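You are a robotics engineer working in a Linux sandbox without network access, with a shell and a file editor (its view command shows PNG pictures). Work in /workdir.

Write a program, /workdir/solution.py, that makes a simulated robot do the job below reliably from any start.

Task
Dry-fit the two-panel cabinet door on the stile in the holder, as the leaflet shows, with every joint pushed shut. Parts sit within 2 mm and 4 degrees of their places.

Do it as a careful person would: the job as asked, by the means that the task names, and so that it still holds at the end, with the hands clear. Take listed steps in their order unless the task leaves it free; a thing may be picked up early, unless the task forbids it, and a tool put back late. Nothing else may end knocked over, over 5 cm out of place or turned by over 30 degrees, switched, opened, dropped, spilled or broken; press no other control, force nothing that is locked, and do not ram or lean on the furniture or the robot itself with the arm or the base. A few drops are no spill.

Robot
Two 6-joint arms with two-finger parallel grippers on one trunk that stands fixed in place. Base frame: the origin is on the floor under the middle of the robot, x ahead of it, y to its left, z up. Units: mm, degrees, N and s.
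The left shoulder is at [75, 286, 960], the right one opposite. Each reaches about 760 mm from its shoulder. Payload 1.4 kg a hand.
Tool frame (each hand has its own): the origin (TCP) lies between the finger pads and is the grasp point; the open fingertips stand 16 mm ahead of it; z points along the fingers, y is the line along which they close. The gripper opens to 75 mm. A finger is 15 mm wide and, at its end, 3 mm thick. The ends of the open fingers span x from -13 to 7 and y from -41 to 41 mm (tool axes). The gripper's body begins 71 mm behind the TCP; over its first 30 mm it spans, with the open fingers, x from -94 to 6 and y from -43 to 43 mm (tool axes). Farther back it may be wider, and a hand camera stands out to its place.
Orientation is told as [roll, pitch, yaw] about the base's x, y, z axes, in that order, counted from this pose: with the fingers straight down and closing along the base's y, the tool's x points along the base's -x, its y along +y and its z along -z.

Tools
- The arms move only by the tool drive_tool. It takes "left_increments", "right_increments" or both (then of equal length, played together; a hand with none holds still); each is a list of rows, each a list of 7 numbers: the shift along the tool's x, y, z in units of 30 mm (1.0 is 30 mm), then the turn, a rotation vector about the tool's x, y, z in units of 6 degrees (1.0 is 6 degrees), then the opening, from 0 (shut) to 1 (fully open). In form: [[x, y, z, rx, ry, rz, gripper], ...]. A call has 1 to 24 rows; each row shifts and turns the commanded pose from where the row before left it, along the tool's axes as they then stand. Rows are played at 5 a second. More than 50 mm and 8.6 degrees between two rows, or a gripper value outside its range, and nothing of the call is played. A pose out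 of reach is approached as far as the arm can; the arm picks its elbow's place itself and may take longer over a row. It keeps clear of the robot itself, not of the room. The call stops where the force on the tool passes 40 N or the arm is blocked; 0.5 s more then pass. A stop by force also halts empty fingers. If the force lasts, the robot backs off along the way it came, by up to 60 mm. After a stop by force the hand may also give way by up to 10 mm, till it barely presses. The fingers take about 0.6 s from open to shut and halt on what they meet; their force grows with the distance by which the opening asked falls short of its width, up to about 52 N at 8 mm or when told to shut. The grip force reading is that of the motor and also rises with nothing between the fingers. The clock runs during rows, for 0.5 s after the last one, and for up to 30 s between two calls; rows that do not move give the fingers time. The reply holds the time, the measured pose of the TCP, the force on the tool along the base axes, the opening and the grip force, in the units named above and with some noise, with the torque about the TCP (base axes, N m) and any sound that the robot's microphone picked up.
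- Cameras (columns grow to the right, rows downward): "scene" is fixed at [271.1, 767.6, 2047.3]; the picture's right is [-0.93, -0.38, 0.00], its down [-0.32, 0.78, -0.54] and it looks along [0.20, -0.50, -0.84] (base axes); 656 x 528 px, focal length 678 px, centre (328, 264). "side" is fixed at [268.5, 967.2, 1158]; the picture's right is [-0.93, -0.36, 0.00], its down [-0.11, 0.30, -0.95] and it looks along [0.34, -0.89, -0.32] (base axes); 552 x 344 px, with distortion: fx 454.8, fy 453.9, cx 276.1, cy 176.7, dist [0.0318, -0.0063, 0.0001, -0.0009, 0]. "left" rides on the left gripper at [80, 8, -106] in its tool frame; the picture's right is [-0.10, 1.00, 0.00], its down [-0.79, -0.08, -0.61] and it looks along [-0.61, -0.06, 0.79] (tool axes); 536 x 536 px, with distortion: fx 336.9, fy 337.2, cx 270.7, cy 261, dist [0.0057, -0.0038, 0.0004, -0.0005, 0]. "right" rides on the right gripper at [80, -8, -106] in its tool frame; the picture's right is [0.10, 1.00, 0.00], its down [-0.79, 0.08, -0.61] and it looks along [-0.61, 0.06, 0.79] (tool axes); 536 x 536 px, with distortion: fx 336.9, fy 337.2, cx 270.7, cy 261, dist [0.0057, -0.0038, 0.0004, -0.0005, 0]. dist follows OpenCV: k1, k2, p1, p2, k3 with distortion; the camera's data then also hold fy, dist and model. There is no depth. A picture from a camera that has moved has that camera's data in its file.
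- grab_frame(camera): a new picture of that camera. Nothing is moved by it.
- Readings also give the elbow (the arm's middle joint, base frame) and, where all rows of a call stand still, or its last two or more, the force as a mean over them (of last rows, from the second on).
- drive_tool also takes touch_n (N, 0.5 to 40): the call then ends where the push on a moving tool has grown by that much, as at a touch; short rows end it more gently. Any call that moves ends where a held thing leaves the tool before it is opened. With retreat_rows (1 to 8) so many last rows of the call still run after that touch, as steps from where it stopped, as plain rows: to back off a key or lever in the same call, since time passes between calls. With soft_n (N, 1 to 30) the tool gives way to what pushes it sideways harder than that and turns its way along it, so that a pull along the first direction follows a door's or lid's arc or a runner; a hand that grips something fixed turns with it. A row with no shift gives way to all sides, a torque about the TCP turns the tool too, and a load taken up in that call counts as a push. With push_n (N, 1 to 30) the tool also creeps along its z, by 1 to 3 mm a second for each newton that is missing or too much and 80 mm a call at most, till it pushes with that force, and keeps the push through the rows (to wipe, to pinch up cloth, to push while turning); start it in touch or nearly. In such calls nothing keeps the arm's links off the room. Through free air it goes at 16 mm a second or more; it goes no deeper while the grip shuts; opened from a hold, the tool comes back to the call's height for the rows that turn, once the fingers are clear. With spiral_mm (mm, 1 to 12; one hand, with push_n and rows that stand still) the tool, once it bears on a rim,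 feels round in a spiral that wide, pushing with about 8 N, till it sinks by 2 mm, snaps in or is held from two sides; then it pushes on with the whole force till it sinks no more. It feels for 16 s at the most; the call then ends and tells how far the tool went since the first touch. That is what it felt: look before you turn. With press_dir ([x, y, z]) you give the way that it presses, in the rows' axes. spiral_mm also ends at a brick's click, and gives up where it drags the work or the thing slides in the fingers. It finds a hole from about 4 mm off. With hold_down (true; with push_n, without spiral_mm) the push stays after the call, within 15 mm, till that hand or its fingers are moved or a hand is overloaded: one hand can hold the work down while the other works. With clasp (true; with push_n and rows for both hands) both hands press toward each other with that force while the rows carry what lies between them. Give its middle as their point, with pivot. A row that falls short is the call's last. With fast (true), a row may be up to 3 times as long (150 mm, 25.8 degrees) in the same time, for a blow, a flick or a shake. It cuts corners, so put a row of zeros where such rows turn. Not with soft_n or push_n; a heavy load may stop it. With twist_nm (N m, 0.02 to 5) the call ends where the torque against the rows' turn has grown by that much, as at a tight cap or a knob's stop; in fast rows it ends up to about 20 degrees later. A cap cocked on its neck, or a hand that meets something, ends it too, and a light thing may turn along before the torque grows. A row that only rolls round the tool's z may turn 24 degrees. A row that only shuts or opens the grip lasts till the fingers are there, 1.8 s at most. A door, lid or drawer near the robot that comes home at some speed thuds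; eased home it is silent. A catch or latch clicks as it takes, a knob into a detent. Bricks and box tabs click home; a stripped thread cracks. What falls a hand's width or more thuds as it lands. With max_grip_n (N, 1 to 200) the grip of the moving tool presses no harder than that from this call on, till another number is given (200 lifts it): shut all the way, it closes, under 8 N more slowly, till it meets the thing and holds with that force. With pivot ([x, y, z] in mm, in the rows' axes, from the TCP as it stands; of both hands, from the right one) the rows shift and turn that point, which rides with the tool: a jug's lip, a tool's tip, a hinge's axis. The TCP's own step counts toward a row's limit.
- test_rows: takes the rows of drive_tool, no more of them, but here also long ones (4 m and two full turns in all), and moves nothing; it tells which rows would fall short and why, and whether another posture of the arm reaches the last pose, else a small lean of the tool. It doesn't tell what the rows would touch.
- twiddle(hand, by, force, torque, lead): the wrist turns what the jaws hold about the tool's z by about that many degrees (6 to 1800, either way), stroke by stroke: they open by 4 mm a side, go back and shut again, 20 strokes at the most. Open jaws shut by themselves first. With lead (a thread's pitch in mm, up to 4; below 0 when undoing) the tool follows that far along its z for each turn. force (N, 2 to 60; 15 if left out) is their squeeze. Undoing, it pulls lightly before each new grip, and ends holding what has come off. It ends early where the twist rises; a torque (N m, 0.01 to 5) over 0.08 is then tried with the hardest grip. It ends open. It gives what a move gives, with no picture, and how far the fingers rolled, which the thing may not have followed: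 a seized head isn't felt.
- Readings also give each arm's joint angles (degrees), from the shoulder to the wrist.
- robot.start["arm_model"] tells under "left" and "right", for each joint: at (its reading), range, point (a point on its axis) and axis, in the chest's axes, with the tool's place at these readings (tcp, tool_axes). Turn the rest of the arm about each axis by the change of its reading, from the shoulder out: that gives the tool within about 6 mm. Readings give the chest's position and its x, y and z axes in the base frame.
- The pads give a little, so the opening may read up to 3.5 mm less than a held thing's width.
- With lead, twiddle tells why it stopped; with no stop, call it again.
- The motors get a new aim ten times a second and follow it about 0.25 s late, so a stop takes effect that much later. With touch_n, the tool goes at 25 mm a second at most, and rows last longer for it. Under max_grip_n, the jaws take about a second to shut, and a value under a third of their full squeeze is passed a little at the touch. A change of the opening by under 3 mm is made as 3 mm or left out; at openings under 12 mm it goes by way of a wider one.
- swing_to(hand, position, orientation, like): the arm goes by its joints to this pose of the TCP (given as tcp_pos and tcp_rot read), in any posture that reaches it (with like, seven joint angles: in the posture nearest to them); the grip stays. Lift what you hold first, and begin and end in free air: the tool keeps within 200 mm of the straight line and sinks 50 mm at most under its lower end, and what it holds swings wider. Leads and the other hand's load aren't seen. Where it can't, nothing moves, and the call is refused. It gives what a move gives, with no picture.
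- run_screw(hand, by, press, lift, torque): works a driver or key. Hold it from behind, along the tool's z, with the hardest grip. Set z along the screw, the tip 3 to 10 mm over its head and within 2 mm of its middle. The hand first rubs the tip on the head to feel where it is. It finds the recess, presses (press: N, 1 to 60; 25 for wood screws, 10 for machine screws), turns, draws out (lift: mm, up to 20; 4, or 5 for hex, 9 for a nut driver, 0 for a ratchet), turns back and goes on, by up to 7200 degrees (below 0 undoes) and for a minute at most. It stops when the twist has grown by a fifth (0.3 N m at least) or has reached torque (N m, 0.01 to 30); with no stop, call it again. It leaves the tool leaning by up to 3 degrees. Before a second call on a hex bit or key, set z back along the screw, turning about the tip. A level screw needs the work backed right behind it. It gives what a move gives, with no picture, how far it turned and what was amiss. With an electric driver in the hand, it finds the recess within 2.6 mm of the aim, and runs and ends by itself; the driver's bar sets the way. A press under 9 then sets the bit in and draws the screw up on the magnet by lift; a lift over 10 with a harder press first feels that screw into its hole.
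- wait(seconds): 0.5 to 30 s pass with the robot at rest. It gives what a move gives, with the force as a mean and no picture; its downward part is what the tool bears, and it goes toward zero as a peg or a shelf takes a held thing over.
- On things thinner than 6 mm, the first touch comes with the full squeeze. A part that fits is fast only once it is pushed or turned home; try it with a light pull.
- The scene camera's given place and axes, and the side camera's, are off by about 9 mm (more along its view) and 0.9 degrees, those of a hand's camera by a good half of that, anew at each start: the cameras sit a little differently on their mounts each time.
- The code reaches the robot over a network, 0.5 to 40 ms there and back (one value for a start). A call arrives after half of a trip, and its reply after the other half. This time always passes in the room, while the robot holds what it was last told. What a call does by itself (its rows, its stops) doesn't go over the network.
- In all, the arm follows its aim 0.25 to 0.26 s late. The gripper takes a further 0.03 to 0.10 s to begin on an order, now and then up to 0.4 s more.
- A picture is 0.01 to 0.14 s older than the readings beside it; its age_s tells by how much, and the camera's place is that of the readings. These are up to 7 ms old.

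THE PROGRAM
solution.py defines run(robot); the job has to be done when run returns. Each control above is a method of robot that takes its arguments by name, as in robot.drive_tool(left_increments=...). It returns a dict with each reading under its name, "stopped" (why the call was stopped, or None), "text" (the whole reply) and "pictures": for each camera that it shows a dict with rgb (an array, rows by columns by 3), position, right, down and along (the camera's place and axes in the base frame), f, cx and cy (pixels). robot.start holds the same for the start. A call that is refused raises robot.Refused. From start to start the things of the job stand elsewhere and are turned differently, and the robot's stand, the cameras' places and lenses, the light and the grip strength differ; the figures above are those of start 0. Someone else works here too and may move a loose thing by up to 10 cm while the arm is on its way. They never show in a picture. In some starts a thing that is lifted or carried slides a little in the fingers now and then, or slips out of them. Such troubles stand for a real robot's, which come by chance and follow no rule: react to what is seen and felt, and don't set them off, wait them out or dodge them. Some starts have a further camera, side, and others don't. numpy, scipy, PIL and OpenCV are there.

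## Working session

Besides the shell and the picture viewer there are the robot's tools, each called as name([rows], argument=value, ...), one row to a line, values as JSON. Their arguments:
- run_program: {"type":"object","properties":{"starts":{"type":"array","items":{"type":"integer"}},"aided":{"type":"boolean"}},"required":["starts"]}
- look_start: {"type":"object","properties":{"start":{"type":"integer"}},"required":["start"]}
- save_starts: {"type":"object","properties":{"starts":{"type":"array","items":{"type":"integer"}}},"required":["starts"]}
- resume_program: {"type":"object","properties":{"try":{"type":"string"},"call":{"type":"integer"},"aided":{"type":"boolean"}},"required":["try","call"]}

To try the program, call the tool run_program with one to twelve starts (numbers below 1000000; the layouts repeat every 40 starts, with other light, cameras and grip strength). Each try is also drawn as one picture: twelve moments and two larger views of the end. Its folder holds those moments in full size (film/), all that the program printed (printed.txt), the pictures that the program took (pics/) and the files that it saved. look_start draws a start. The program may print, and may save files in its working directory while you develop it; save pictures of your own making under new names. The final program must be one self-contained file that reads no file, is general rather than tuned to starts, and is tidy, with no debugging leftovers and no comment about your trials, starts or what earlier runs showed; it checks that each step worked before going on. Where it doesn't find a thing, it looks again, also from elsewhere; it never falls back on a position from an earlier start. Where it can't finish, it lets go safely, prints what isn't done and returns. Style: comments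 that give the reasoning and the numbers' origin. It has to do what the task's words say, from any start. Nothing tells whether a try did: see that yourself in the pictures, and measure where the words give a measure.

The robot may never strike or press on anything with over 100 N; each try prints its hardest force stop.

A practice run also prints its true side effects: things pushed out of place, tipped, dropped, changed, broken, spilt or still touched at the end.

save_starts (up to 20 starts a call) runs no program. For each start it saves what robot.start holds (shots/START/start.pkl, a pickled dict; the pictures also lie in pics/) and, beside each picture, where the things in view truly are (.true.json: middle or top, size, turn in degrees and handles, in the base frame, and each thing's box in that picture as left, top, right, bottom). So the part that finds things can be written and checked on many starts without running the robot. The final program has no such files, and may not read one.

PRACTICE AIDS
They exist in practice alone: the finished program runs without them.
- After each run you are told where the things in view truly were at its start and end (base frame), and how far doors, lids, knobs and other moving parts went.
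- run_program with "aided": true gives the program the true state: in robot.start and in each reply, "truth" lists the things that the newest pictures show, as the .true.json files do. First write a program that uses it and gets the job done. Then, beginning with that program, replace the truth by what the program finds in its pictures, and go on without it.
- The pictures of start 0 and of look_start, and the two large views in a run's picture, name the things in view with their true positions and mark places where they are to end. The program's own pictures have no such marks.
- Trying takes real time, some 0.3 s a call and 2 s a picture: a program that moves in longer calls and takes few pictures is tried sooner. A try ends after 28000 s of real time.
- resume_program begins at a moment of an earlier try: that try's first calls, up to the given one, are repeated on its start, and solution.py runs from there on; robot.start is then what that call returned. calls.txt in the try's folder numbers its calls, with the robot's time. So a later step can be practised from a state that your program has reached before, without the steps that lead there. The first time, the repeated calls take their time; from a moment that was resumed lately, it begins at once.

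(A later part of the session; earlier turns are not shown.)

```bash
cd /workdir; for s in 1003 1004 1008 1009 1012 1013 1015 1018 1019 1020 1022 1024; do echo "--- $s"; ./trc $s | grep "SETBACK\|=====\|Error\|joggle\|stroke free\|] rake\|] drag\|] poke" | cut -c1-110 | sed 's/===== /=/' | tr '\n' ';' | sed 's/lower //g; s/upper /u/g; s/ tenon/T/g'; echo; done; grep -n "BAYS\|MORTISES\|^PANEL\|_RAIL =" src/b_shapes.py
```

```text
--- 1003
[67] =stile;[143] =leftT;[190] =middleT;[237] =rightT;[285] =left rail;[324] =middle rail;[377] =right rail;[386] SETBACK the rail is not where it should be;[389] =right rail;[438] =right panel;[485] =left panel;[541] =uleftT;[583] =umiddleT;[635] =urightT;[697] =ustile;[730] SETBACK the stile has its groove on the other side;[734] =ustile;[898] joggle right 0.2 [7. 0. -20.1 0. -30. 0.] {'lean': 10, 'slant': 0, 'spare': 25.0, 'cost': 0.160000000000;[914] joggle right 0.2 [7. 0. -20.1 0. -30. 0.] {'lean': 10, 'slant': 0, 'spare': 25.0, 'cost': 0.160000000000;[931] joggle right 0.2 [7. 0. -20.1 0. -30. 0.] {'lean': 10, 'slant': 0, 'spare': 25.0, 'cost': 0.160000000000;[968] joggle right 0.2 [7. 0. -20.1 0. -30. 0.] {'lean': 10, 'slant': 0, 'spare': 25.0, 'cost': 0.160000000000;[984] joggle right 0.2 [7. 0. -20.1 0. -30. 0.] {'lean': 10, 'slant': 0, 'spare': 25.0, 'cost': 0.160000000000;[1005] joggle right 0.2 [7. 0. -20.1 0. -30. 0.] {'lean': 10, 'slant': 0, 'spare': 25.0, 'cost': 0.16000000000;[1054] joggle right 0.2 [7. 0. -20.1 0. -30. 0.] {'lean': 10, 'slant': 0, 'spare': 25.0, 'cost': 0.16000000000;[1072] =ustile;
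--- 1004
[59] =stile;[118] =leftT;[174] =middleT;[228] =rightT;[290] =left rail;[332] =middle rail;[397] =right rail;[451] =left panel;[456] drag 0.18 right 0 [52.6 0. 7.5 -0. -125. -0.] -15.0 [6. -14.2 0.1 -0. -0. -16.1];[470] dragged [-1. -2.2 0.4 -0.3 0. 0.5] [-3.5 2.2 -0.4];[552] =right panel;[556] drag 0.18 right 0 [52.6 0. 7.5 159.7 0. -83.1] -7.5 [-1.6 -23.4 0.1 -0. -0. -19.9];[571] dragged [-0.1 -2.8 1. -0.3 -0. -0.1] [1.7 -0.9 0.2];[637] =uleftT;[743] =umiddleT;[812] =urightT;[863] =ustile;[925] =ustile;
--- 1008
[59] =stile;[135] =leftT;[188] =middleT;[233] =rightT;[279] =left rail;[318] =middle rail;[359] =right rail;[413] =right panel;[500] =left panel;[504] drag 0.32 right 0 [52.6 0. 7.5 159.7 0. -83.1] -30.0 [-22.1 -6.8 0. 0. 0. -22.4];[520] dragged [1.6 -8.7 0.2 -0.2 -0. 0.] [-2.9 1.5 0.];[570] =uleftT;[633] =umiddleT;[680] =urightT;[725] =ustile;[772] joggle left 0.6 [-72.1 0. -15. 90. 0. 155.9] {'lean': 10, 'slant': 0, 'spare': 25.0, 'cost': 0.160000000;[793] joggle right 0.5 [7. 0. -20.1 46.6 -0. -173.9] {'lean': 10, 'slant': 0, 'spare': 25.0, 'cost': 0.1600000;[810] joggle right 0.5 [3.6 0. -21.5 23.5 -0. -178.5] {'lean': 10, 'slant': 0, 'spare': 25.0, 'cost': 0.160000;[862] SETBACK the ustile has not gone into its seat;[867] =ustile;[920] joggle right 0.5 [7. 0. -20.1 46.6 -0. -173.9] {'lean': 10, 'slant': 0, 'spare': 25.0, 'cost': 0.1600000;[942] =ustile;
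--- 1009
[58] =stile;[119] =leftT;[178] =middleT;[224] =rightT;[293] =left rail;[336] =middle rail;[393] =right rail;[460] =left panel;[527] =right panel;[587] =uleftT;[644] =umiddleT;[710] =urightT;[761] =ustile;[837] =ustile;
--- 1012
[63] =stile;[116] =leftT;[190] =middleT;[238] =rightT;[282] =left rail;[300] SETBACK the left arm was stopped: stopped in row 12 (left hand): the held thing left the tool; the comma;[305] =left rail;[342] =middle rail;[383] =right rail;[455] =right panel;[512] =left panel;[582] =uleftT;[661] =umiddleT;[705] =urightT;[760] =ustile;[915] SETBACK the stile does not go in;[921] =ustile;[953] joggle left 0.6 [-72.1 0. -15. 90. 0. 155.9] {'lean': 10, 'slant': 0, 'spare': 25.0, 'cost': 0.160000000;[971] joggle left 0.6 [-72.1 0. -15. 90. 0. 155.9] {'lean': 10, 'slant': 0, 'spare': 25.0, 'cost': 0.160000000;[987] joggle left 0.6 [-72.1 0. -15. 90. 0. 155.9] {'lean': 10, 'slant': 0, 'spare': 25.0, 'cost': 0.160000000;[1021] joggle left 0.6 [-72.1 0. -15. 90. 0. 155.9] {'lean': 10, 'slant': 0, 'spare': 25.0, 'cost': 0.16000000;[1040] =ustile;
--- 1013
[66] =stile;[144] =leftT;[206] =middleT;[283] =rightT;[341] =left rail;[386] =middle rail;[440] =right rail;[516] =left panel;[521] drag 0.27 right 0 [-52.6 0. 7.5 0. 125. -0.] 22.5 [26.4 -20.9 0.1 -0. 0. 18.];[541] dragged [0. 2.3 -0.1 -0.3 0. -0.2] [-1.2 -1.4 0.5];[665] =right panel;[751] =uleftT;[828] =umiddleT;[902] =urightT;[965] =ustile;[1162] SETBACK the stile does not go in;[1168] =ustile;[1249] =ustile;
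--- 1015
[60] =stile;[120] =leftT;[207] =middleT;[264] =rightT;[311] =left rail;[356] =middle rail;[399] =right rail;[412] SETBACK the left arm does not reach;[417] =right rail;[482] =right panel;[487] drag 0.72 right 0 [54.2 0. 4.4 147.4 0. -103.2] -30.0 [-23. -0.4 -0. 0. 0. -33.5];[499] SETBACK the right arm was stopped: stopped in row 3 (right hand): the held thing left the tool; the comm;[506] =right panel;[509] drag 0.60 right 0 [54.2 0. 4.4 147.4 0. -103.2] -22.5 [14.5 2.7 -0. -0. -0. -33.2];[521] dragged [-0.9 -2.8 -0.3 -0.2 -0.2 0.3] [-1.9 1.9 -0.4];[612] =left panel;[664] =uleftT;[735] =umiddleT;[791] =urightT;[857] =ustile;[911] joggle left 1.0 [-72.1 0. -15. 90. 0. 155.9] {'lean': 10, 'slant': 0, 'spare': 25.0, 'cost': 0.160000000;[935] =ustile;[944] poke 0.69 right 52 [-1. 0.3 -0.] [75. 40. 4.] [81.3 29. 9.9 36.2 -134.9 -86.];
--- 1018
[65] =stile;[122] =leftT;[183] =middleT;[225] =rightT;[262] =left rail;[317] =middle rail;[363] =right rail;[420] =right panel;[424] drag 0.58 right 0 [52.6 0. 7.5 159.7 0. -83.1] -30.0 [-7.1 -8.5 0. 0. 0. -31.7];[440] dragged [-0.1 -2.6 0.3 -0.2 -0.3 0.2] [-0.9 0.7 0.1];[572] stroke free left 2.0 0.0 15.0 -45.0 0.0;[588] stroke free left 2.5 0.0 15.0 -45.0 0.0;[601] =left panel;[605] drag 0.49 right 0 [52.6 0. 7.5 159.7 0. -83.1] -7.5 [-17.9 -15.4 0. 0. 0. -37.];[621] dragged [1. -3.3 1. -0.2 -0.3 0.3] [-0.8 0.4 0.6];[678] =uleftT;[728] =umiddleT;[773] =urightT;[837] =ustile;[984] SETBACK the stile does not go in;[989] =ustile;[1153] SETBACK the stile does not go in;[1156] =ustile;[1297] SETBACK the stile does not go in;[1300] =ustile;[1410] SETBACK the stile does not go in;[1413] =ustile;[1555] SETBACK the stile does not go in;[1558] =ustile;[1727] SETBACK the stile does not go in;[1732] =ustile;[1917] SETBACK the stile does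 not go in;[1922] =ustile;[1942] SETBACK the stile has its groove on the other side;[1948] =ustile;[2001] =ustile;[2010] poke 0.55 right 70 [0.3 1. 0.] [60. -50. 4.] [58.2 -53.1 17.5 -131. 100.5 2.8];
--- 1019
[59] =stile;[167] =leftT;[228] =middleT;[274] =rightT;[326] =left rail;[370] =middle rail;[410] =right rail;[472] =left panel;[478] drag 0.25 right 0 [54.2 0. 4.4 147.4 0. -103.2] -22.5 [1.8 -2.1 0. 0. 0. -22.4];[492] dragged [-2.9 -1.1 -0. -0.3 0.2 0.3] [-2.9 0.3 1.8];[546] =right panel;[646] =uleftT;[713] =umiddleT;[778] =urightT;[829] =ustile;[869] =ustile;
--- 1020
[68] =stile;[76] =leftT;[136] =middleT;[177] =rightT;[231] =left rail;[276] =middle rail;[314] =right rail;[373] =right panel;[444] =left panel;[449] drag 0.06 right 0 [54.2 0. 4.4 147.4 0. -103.2] -7.5 [-2.7 1. 0. -0. -0. -5.7];[465] dragged [-1.4 4.5 0.1 0. 0. -0.7] [-1.8 0.8 -0.5];[523] =uleftT;[586] =umiddleT;[653] =urightT;[708] =ustile;[755] =ustile;
--- 1022
[75] =stile;[118] =leftT;[179] =middleT;[239] =rightT;[285] =left rail;[331] =middle rail;[475] SETBACK the rail does not go in;[481] =middle rail;[612] SETBACK the rail does not go in;[618] =middle rail;[740] SETBACK the rail does not go in;[746] =middle rail;[867] SETBACK the rail does not go in;[873] =middle rail;[917] =right rail;[964] =right panel;[1092] =left panel;[1191] stroke free left 2.0 0.0 15.0 -45.0 0.0;[1209] =uleftT;[1263] =umiddleT;[1315] =urightT;[1372] =ustile;[1397] SETBACK the stile has its groove on the other side;[1401] =ustile;[1594] =ustile;
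--- 1024
[65] =stile;[150] =leftT;[220] =middleT;[287] =rightT;[333] =left rail;[398] =middle rail;[451] =right rail;[506] =left panel;[511] drag 0.22 right 0 [52.6 0. 7.5 -0. -125. -0.] -15.0 [16.9 10.6 -0. 0. 0. -22.];[525] dragged [-2.8 -4.1 0.1 -0.2 -0.2 0.6] [1. -1.3 -0.9];[593] =right panel;[665] =uleftT;[740] =umiddleT;[789] =urightT;[834] =ustile;[971] =ustile;
9:MORTISES = (-157.5, 0.0, 157.5)         # along a stile, from its middle
10:BAYS = (-81.5, 81.5)                    # middles of the two panels along a stile
74:    for x in MORTISES:
76:    for x in BAYS:
167:NARROW_RAIL = rail_shape(45, (1,))
168:WIDE_RAIL = rail_shape(56, (-1, 1))
170:PANEL = panel_shape()
```

View /workdir/runs/053_start1018/film.png

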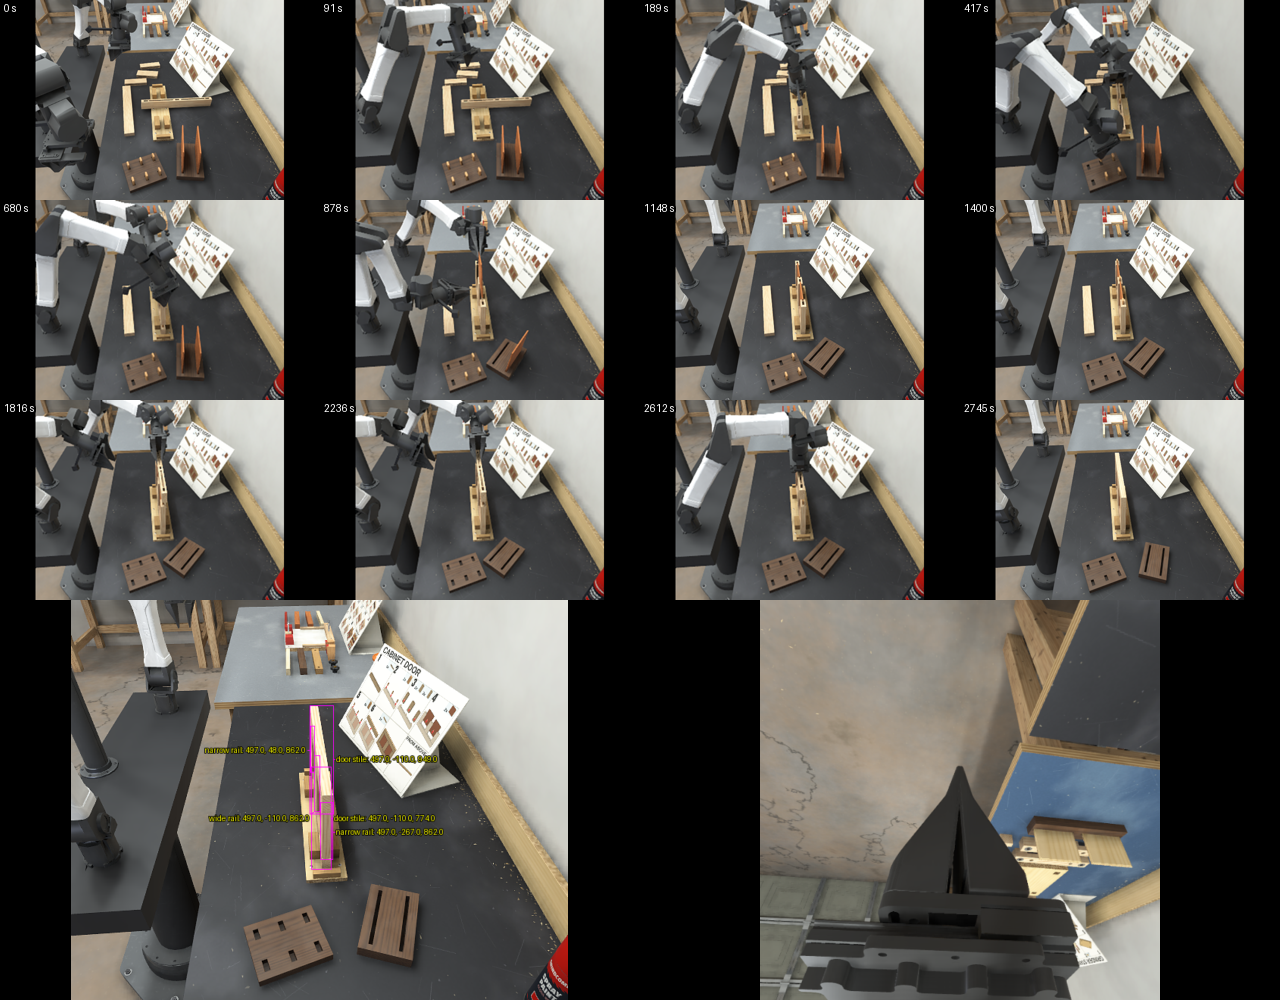

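```bash
cd /workdir; for s in 1003 1018 1022 1012 1013; do echo "--- $s"; ./trc $s | grep "] groove stile\|examine stile\|===== upper stile\|SETBACK.*stile\|check grip" | cut -c1-130; done
```

```text
--- 1003
[46] examine stile right share 0.43/201 like 0.71 [342.7 -89.2 747.3 112.2 -108. -27.9]
[52] groove stile -1 40 [42.1 39.4 40.8 40.8 40.8] 1.00
[52] examine stile left share 0.40/252 like 0.70 [345.5 -84.3 752.5 -78.3 73.2 -61.4]
[56] examine stile right share 0.95/246 like 1.00 [343.3 -85.9 750.6 -70.7 66.5 -66.5]
[60] groove stile 1 21 [158.9 151.3 81.5 60.9 81.8] 0.39
[60] examine stile left share 0.97/349 like 0.94 [580.7 22.6 762.9 0. -0.1 -94.7]
[85] groove stile 1 18 [117.4 120.3 62.4 46.6 46.5] 0.39
[85] groove stile 1 29 [121.6 117.3 47.5 58.7 63.1] 0.40
[112] groove stile 1 19 [119.8 121.9 55.6 49.6 52.5] 0.41
[112] groove stile 1 23 [116.3 111.8 55.3 51.9 66.2] 0.45
[162] check grip [22.1] [0.1 -0.1 -0.8 0. 2.5 -0.1]
[697] ===== upper stile
[730] groove stile -1 18 [220.5 231.2 153.7 138.4 75.5] 0.33
[730] SETBACK the stile has its groove on the other side
[734] ===== upper stile
[739] groove stile 1 18 [205. 216.6 148.5 140. 70.1] 0.33
[739] check grip [171.1] [1.4 -0.1 0.4 -0.2 -0.3 -0.1]
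[1072] ===== upper stile
--- 1018
[52] examine stile left share 0.94/407 like 0.31 [580.4 -96.6 772.8 -4.4 -1.3 -176.2]
[55] groove stile 1 40 [174.5 186.2 72.3 89.6 92.1] 0.40
[55] examine stile left share 0.92/336 like 0.52 [580.7 -97.1 772.7 -4.7 0.2 -176.5]
[57] examine stile left share 0.42/200 like 0.78 [328.1 -93. 748.1 115.3 -105.3 -27.4]
[59] groove stile -1 24 [102.8 86.5 93.9 95.1 96.4] 0.99
[59] examine stile left share 1.00/227 like 1.00 [330.1 -91.2 750.4 -71.5 65.2 -65.6]
[86] groove stile 1 20 [179.8 191.4 85.7 72.1 72.2] 0.39
[86] groove stile 1 33 [136.1 145.9 54.7 65.5 71.9] 0.39
[644] check grip [82.4] [-1. 0. 0.3 -0.1 0.2 -0.1]
[837] ===== upper stile
[984] SETBACK the stile does not go in
[989] ===== upper stile
[993] check grip [115.6] [-2.8 0.1 -1. 0.1 0.1 -0.1]
[1153] SETBACK the stile does not go in
[1156] ===== upper stile
[1160] check grip [100.8] [-2.6 0.1 -0.5 0.2 0.1 -0.2]
[1297] SETBACK the stile does not go in
[1300] ===== upper stile
[1304] check grip [106.6] [-2.5 0.1 -0.2 0.1 0.1 -0.2]
[1410] SETBACK the stile does not go in
[1413] ===== upper stile
[1417] check grip [108.8] [-0.9 0. 0.3 0.1 0. 0.1]
[1555] SETBACK the stile does not go in
[1558] ===== upper stile
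[1562] check grip [113.5] [-2.3 0.1 -0.1 0.2 0.1 -0.2]
[1727] SETBACK the stile does not go in
[1732] ===== upper stile
[1736] check grip [114.4] [-1.8 0.1 0.4 0. 0.2 -0.2]
[1917] SETBACK the stile does not go in
[1922] ===== upper stile
[1926] check grip [127.8] [-2.8 -0.1 -0.4 0.3 -0. -0.3]
[1942] groove stile -1 13 [202.3 208.3 101. 88.1 102.4] 0.43
[1942] groove stile -1 17 [234.4 220.3 76.8 134.4 137.1] 0.34
[1942] SETBACK the stile has its groove on the other side
[1948] ===== upper stile
[1952] groove stile 1 18 [225.5 216.6 75.2 130.6 141.8] 0.34
[1952] check grip [173.2] [-0.8 -0.2 -1.5 -0.6 0.1 -0.2]
[2001] ===== upper stile
--- 1022
[52] examine stile left share 0.31/257 like 0.29 [322. -91.3 746. -16.6 16.8 -89.7]
[54] groove stile -1 38 [83.4 71.4 71. 70.1 73.8] 0.91
[54] examine stile left share 0.99/235 like 1.00 [321.2 -92.1 750.4 -68.6 70.3 -70.8]
[59] groove stile -1 29 [71.6 59.3 55.1 57.6 66.2] 0.84
[59] examine stile right share 0.95/201 like 1.00 [319.7 -92.6 751.3 -68.2 70.1 -70.9]
[64] examine stile left share 1.00/158 like 1.00 [320. -92.1 751. -68.3 69.7 -70.9]
[66] examine stile left share 0.97/408 like 0.81 [498.8 -84.4 775.1 -0. 0. -134.3]
[68] groove stile 1 40 [177.6 169.4 63. 59.7 65.6] 0.34
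[68] examine stile left share 0.96/403 like 0.74 [499.5 -83.8 775.2 -0.2 -0.2 -134.7]
[92] groove stile 1 23 [141.9 147.2 42.1 43.3 43.8] 0.29
[92] groove stile 1 31 [116.9 118. 59.4 71.1 68.8] 0.51
[486] check grip [100.1 -3.4 100.4 56.6 57.1 101. -81.1 -66. 98. -88.8 -70.2 -9.2 -48.] [0.1 -0.2 -0.1 -1.2 0.1 0.]
[623] check grip [104.] [0.2 -0.2 -0.4 -1.7 0.1 0.]
[751] check grip [110.3] [-0.3 -0.1 -0.6 -1.1 0. 0.]
[878] check grip [107.7] [0. -0.1 0. -1.4 0.1 -0.]
[987] check grip [53.1 51.2 -36.2 52.5 -38.5 52.6 -16.6 -31.4 -39. 9.9 -46.6 51.4 9.8 -46.7 50.9 11.2 -60.2 15.1 -13.5 11.1] [0.8 
[1117] check grip [68.5 -42.1 20.4 66.8 -39.8 -3.4 69.8 -35.8 14.7 -35.1 -47.2 -44.4 65. 8.1] [-1.2 0.1 2.4 -0.3 0.5 0.4]
[1372] ===== upper stile
[1397] groove stile -1 35 [228.7 227.6 102.8 84.1 93.1] 0.37
[1397] SETBACK the stile has its groove on the other side
[1401] ===== upper stile
[1406] groove stile 1 36 [212.3 213.9 83.2 75.9 92.7] 0.36
[1406] check grip [172.7] [1.9 0. -0.8 -0.2 0.1 0.]
[1594] ===== upper stile
--- 1012
[47] groove stile -1 40 [212.4 201.7 210.3 208.3 207.3] 1.00
[47] examine stile right share 0.79/241 like 0.42 [356.9 -39.3 759.4 -91.1 96.6 -51.1]
[49] groove stile -1 28 [91.2 77.6 85.4 82.7 84.] 0.98
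[49] examine stile right share 0.99/230 like 1.00 [356.4 -42.4 750.8 -67.2 71.9 -71.8]
[51] examine stile right share 0.92/423 like 0.41 [604.4 -23.9 775.1 0.1 3.8 -30.3]
[53] groove stile 1 40 [198.5 195.6 79.2 66.4 77.4] 0.34
[53] examine stile right share 0.96/396 like 0.60 [605.2 -23.2 774.9 -0.9 4.3 -29.8]
[86] groove stile 1 40 [217.1 209.1 83.9 75.7 86.] 0.36
[760] ===== upper stile
[915] SETBACK the stile does not go in
[921] ===== upper stile
[926] groove stile -1 34 [219.9 226.2 141.2 114.8 122.7] 0.51
[926] check grip [120.3] [112.8 -0.3 -21.2 -34.3 -0.9 -176.5]
[931] groove stile -1 35 [215.3 203.7 210.7 214.3 214.3] 1.01
[1040] ===== upper stile
--- 1013
[52] examine stile right share 0.90/406 like 0.24 [622.9 34. 772.6 -0.5 3. -47.5]
[54] groove stile 1 34 [158.1 154.6 84.4 62.9 84.2] 0.40
[54] examine stile right share 0.96/404 like 0.52 [624.3 32.5 772.8 -1.3 3.8 -46.3]
[58] groove stile 1 40 [60.9 69.9 47.1 42.9 33.4] 0.51
[58] examine stile left share 0.93/428 like 0.00 [376.4 107.2 750.8 71.1 -66.4 -66.4]
[60] groove stile -1 26 [79.6 68.6 70.7 69.9 71.9] 0.94
[60] examine stile left share 1.00/229 like 1.00 [376.6 107.6 750.6 -67.8 -72.2 72.1]
[84] groove stile 1 14 [72.5 74.1 40.1 35.8 33.7] 0.46
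[84] groove stile 1 27 [158.3 153.1 63.8 54.6 67.6] 0.35
[111] groove stile 1 13 [81.6 72.5 46. 43.4 31.] 0.40
[111] groove stile 1 28 [154.6 148.1 72.6 59.6 71.2] 0.39
[965] ===== upper stile
[990] groove stile -1 11 [162.6 156.4 153.5 163.4 157.2] 0.96
[1023] groove stile -1 15 [162.9 156.3 152.5 162.8 160.4] 0.96
[1061] groove stile -1 23 [174.4 168.5 171.8 173.5 181.6] 1.00
[1076] groove stile -1 21 [170.4 167.3 165.6 171.6 169.2] 0.98
[1098] groove stile -1 18 [170.7 167.2 162.7 170.9 169.2] 0.96
[1127] groove stile -1 20 [184.8 182.9 181.2 186. 183.8] 0.99
[1162] SETBACK the stile does not go in
[1168] ===== upper stile
[1173] groove stile -1 11 [172.1 166.3 163.5 168.4 167.7] 0.97
[1173] check grip [81.1] [-0.7 -0.1 -0.4 0.1 -0. 0.1]
[1177] groove stile -1 23 [168.8 161.9 165.4 166.2 165.3] 1.00
[1188] groove stile -1 25 [161.9 153.1 161.9 158.2 161.6] 1.00
[1249] ===== upper stile
```

```bash
cd /workdir; ./trc 1018 | awk -F'[][]' '$2>=837 && $2<=900' | grep -v "still\|] find\|] show" | cut -c1-200; ./trc 1018 | grep "show" | head -8;  sed -n 60,100p src/b_shapes.py
```

```text
[837] look L183 ['left', 'right'] True sup 0.75/454 | tenon 0.78/38 [0.2 -0.1 -0.7 0.6 0.6 0.2] | stile 0.74/406 [-0. -0.1 -0. 0.1 0. -0.] | rail 0.00/0 [0. 0. 0. 0. 0. 0.] | rail 0.68/42 [-0.1 0. 0. 
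[837] seated upper right tenon [0.1 -0. -0.6 0.1 0. -0.8] [-0.3] []
[837] true -0.6783045220200545 []
[837] ===== upper stile
[841] plan 2.6 right [32. -11. 0. -90. -0. -0.] {'lean': 0, 'slant': 0, 'spare': 20, 'cost': 0.0} None
[845] look L185 ['right'] True sup 0.83/228 | stile 1.00/115 [0.5 0.2 0.2 -0. 0. -0.1] cam 0.7/0.3 0.8s
[847] look L186 ['right'] True sup 0.83/177 | stile 1.00/101 [-0.2 -0. 0. 0.1 0. -0.] cam 0.5/0.1 0.7s
[849] clamped 44.9 [-1.2 0. 1. 0. -0.1 -0.]
[851] look L187 ['right'] True sup 0.87/209 | stile 0.99/73 [-0. -0.1 0.4 -0. 0.1 0.1] cam 0.6/0.2 0.9s
[851] lifted True [328.4 -93.1 794.8] [0.1 -1. 0.] [1. 0.1 0.] []
[851] plan 2.1 right [30.8 -10.4 -0.1 -90. -0.3 0.1] None None
[857] look L188 ['left'] True sup 0.77/177 | stile 0.93/42 [-2.2 -0.3 1.1 0.1 0. 0.] cam 0.5/0.2 0.8s
[860] look L189 ['left'] True sup 0.75/144 | stile 0.90/26 [0. 0. 0.2 -0.2 0.1 0.] cam 0.3/0.2 0.6s
[865] look L190 ['left'] True sup 0.69/125 | stile 0.99/16 [0. 0.1 -0. 0.4 -0.2 0.4] cam 0.2/0.1 0.7s
[865] plan 0.3 left [72.2 -0.1 -14.8 -0.1 -59.7 -0.5] None (np.float64(-0.0), 0)
[869] look L191 ['left', 'right'] True sup 0.78/552 | stile 0.91/128 [0.3 0.1 0.2 0.3 0.3 0.3] | stile 0.74/424 [-0.1 -0. 0. 0.1 -0. -0.] | rail 0.59/117 [0. 0. 0. -0.2 0. -0.4] | rail 0.84/102 [-0.3 
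[869] line 7 [-2.8 0.2 8.8 -0.5 0.2 5.9]
[875] look L192 ['left', 'right'] True sup 0.78/550 | stile 0.89/131 [0.5 -0.1 0.3 0.4 -0.1 0.4] | stile 0.74/419 [-0.4 -0. 0. 0. -0. -0.] | rail 0.64/117 [0. 0. 0. -0.1 0. -0.4] | rail 0.82/101 [-0.4
[875] line 4 [-0.1 -2. 3.1 -2.6 -2. 3.8]
[882] look L193 ['left', 'right'] True sup 0.80/631 | stile 0.87/213 [0. 0.1 0. 0.4 -0. 0.3] | stile 0.77/418 [-0.1 0. 0. -0. -0. -0.] | rail 0.62/117 [0.1 0. 0. -0.1 0. -0.3] | rail 0.84/101 [-0.3 -0
[882] line 4 [0.9 -0.3 2.2 1.2 -0.3 2.9]
[889] look L194 ['left', 'right'] True sup 0.75/633 | stile 0.85/213 [-0.1 0.1 -0. 0.4 0. 0.3] | stile 0.70/420 [-0.1 0. 0. -0. -0. -0.] | rail 0.63/113 [0.1 0. 0. -0. 0. -0.3] | rail 0.82/96 [-0.2 0.
[889] line 4 [-0.4 -0.2 -2.1 -0.2 -0.2 -2.9]
[890] down [1.6 -0.3 19.3 1.6 0.5 21.8] [2.6 -0.5 -0.2]
[892] rubbed [0.4 -0.7 18.9 0.4 -0.2 20.9] [5.5 -1.5 2.1]
[894] look L195 ['left', 'right'] True sup 0.75/667 | stile 0.81/258 [-0.4 0.1 -0.3 0.3 0. 0.3] | stile 0.71/408 [-0. 0. -0. -0. -0. -0.] | rail 0.61/110 [0. 0. 0. 0.1 0. -0.5] | rail 0.81/96 [-0.1 0.
[894] entered [0.4 0.4 19.4 0.4 0.7 21.3] [5.5 -1.5 2.1] [0.1 -0.4 0.1]
[897] look L196 ['left', 'right'] True sup 0.75/644 | stile 0.84/212 [0.5 0.1 0.3 0.3 -0. 0.2] | stile 0.71/432 [0.1 0. 0. -0. 0. -0.] | rail 0.62/116 [0.1 0. 0. -0.1 0. -0.3] | rail 0.82/101 [-0.1 0.
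[897] line 7 [-2.9 0.6 -4. -1.5 0.6 -3.3]
[45] show L013
[47] show L015
[52] show L017
[55] show L019
[57] show L021
[59] show L023
[61] show L025
[63] show L027
            self.edge((x, -half_width, z), (x, half_width, z), normal, normal, into)

    def done(self):
        rows = np.array(self.rows, float).reshape(-1, 5, 3)
        self.point, self.step, self.n1, self.n2, self.into = np.swapaxes(rows, 0, 1)
        self.vertices = np.vstack(self.hulls)
        self.middle, self.half = bounds(self.vertices)
        self.boxes = [bounds(hull) for hull in self.hulls]
        return self


def stile_shape():
    """x along the stile, y through its thickness, the mortises in the +z face."""
    shape = Shape().box((-180, -10, -22.5), (180, 10, 22.5))
    for x in MORTISES:
        shape.hollow(x - 10.4, x + 10.4, 4.25, 22.5)
    for x in BAYS:
        shape.hollow(x - 61.5, x + 61.5, 3.45, 22.5)
    return shape.done()


def rail_shape(width, grooves):
    """x across the rail, y through its thickness, z along it; a single groove is on +x."""
    shape, half = Shape(3.0), width / 2
    shape.solid(corners((-half, -10, -65), (half, 10, 65)))
    for sx, sy in itertools.product((-1, 1), (-1, 1)):
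        shape.edge((sx * half, sy * 10, -65), (sx * half, sy * 10, 65), sx * X, sy * Y)
        lip, floor = (3.45 * sy, sx * (half - 8.6)) if sx in grooves else (0, None)
        if lip:
            shape.edge((sx * half, lip, -65), (sx * half, lip, 65), sx * X, sx * X, -sy * Y)
        for sz in (-1, 1):
            z, end = 65 * sz, sz * Z
            shape.edge((0, sy * 10, z), (sx * half, sy * 10, z), sy * Y, end)
            shape.edge((sx * half, lip, z), (sx * half, sy * 10, z), sx * X, end)
            if lip:
                shape.edge((floor, lip, z), (sx * half, lip, z), end, end)
                shape.edge((floor, 0, z), (floor, lip, z), end, end)
    for z in (-65, 65):
        shape.hollow(-10.4, 10.4, 4.25, z)
    return shape.done()
```

```bash
cd /workdir; ./mo 1018 187 190 191 193 -s 0.7; cp dev/m.png dev/m1.png; python3 - <<'E'
import cv2,numpy as np
ims=[cv2.imread(f'/workdir/runs/053_start{s}/L{n:03d}.jpg') for s,n in ((1018,23),)]
import glob
print([i.shape for i in ims])
cv2.imwrite('/workdir/dev/m2.png',ims[0])
E
./trc 1003 | grep "show\|examine" | head -12;  ./trc 1012 | grep "show\|examine" | head -12; ./trc 1022 | grep "show\|examine" | head -16
```

```text
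[(1072, 1072, 3)]
[42] examine block right share 0.71/293 like 0.75 [374.8 -398.9 749.3 0.2 0.2 -78.1]
[42] show L012
[44] examine stand right share 0.87/340 like 0.90 [623.2 -378.9 753.7 -0.1 -0.4 -127.4]
[44] show L014
[46] examine stile right share 0.43/201 like 0.71 [342.7 -89.2 747.3 112.2 -108. -27.9]
[46] show L016
[52] examine stile left share 0.40/252 like 0.70 [345.5 -84.3 752.5 -78.3 73.2 -61.4]
[52] show L018
[56] examine stile right share 0.95/246 like 1.00 [343.3 -85.9 750.6 -70.7 66.5 -66.5]
[56] show L020
[60] examine stile left share 0.97/349 like 0.94 [580.7 22.6 762.9 0. -0.1 -94.7]
[60] show L022
[43] examine stand right share 0.90/230 like 0.89 [614.8 -377.7 753.4 -0.1 -0.3 -126.2]
[43] show L012
[45] examine block right share 0.89/280 like 0.85 [428.7 -338.6 750. -0.6 -0.2 -95.7]
[45] show L014
[47] examine stile right share 0.79/241 like 0.42 [356.9 -39.3 759.4 -91.1 96.6 -51.1]
[47] show L016
[49] examine stile right share 0.99/230 like 1.00 [356.4 -42.4 750.8 -67.2 71.9 -71.8]
[49] show L018
[51] examine stile right share 0.92/423 like 0.41 [604.4 -23.9 775.1 0.1 3.8 -30.3]
[51] show L020
[53] examine stile right share 0.96/396 like 0.60 [605.2 -23.2 774.9 -0.9 4.3 -29.8]
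[53] show L022
[45] examine block right share 0.62/268 like 0.87 [361.7 -406.3 749.2 0.3 0.4 -116.2]
[45] show L012
[47] examine stand right share 0.78/262 like 0.88 [615.3 -362. 753. 0.2 -0.3 -55.9]
[47] show L014
[52] examine stile left share 0.31/257 like 0.29 [322. -91.3 746. -16.6 16.8 -89.7]
[52] show L016
[54] examine stile left share 0.99/235 like 1.00 [321.2 -92.1 750.4 -68.6 70.3 -70.8]
[54] show L018
[59] examine stile right share 0.95/201 like 1.00 [319.7 -92.6 751.3 -68.2 70.1 -70.9]
[59] show L020
[64] examine stile left share 1.00/158 like 1.00 [320. -92.1 751. -68.3 69.7 -70.9]
[64] show L022
[66] examine stile left share 0.97/408 like 0.81 [498.8 -84.4 775.1 -0. 0. -134.3]
[66] show L024
[68] examine stile left share 0.96/403 like 0.74 [499.5 -83.8 775.2 -0.2 -0.2 -134.7]
[68] show L026
```

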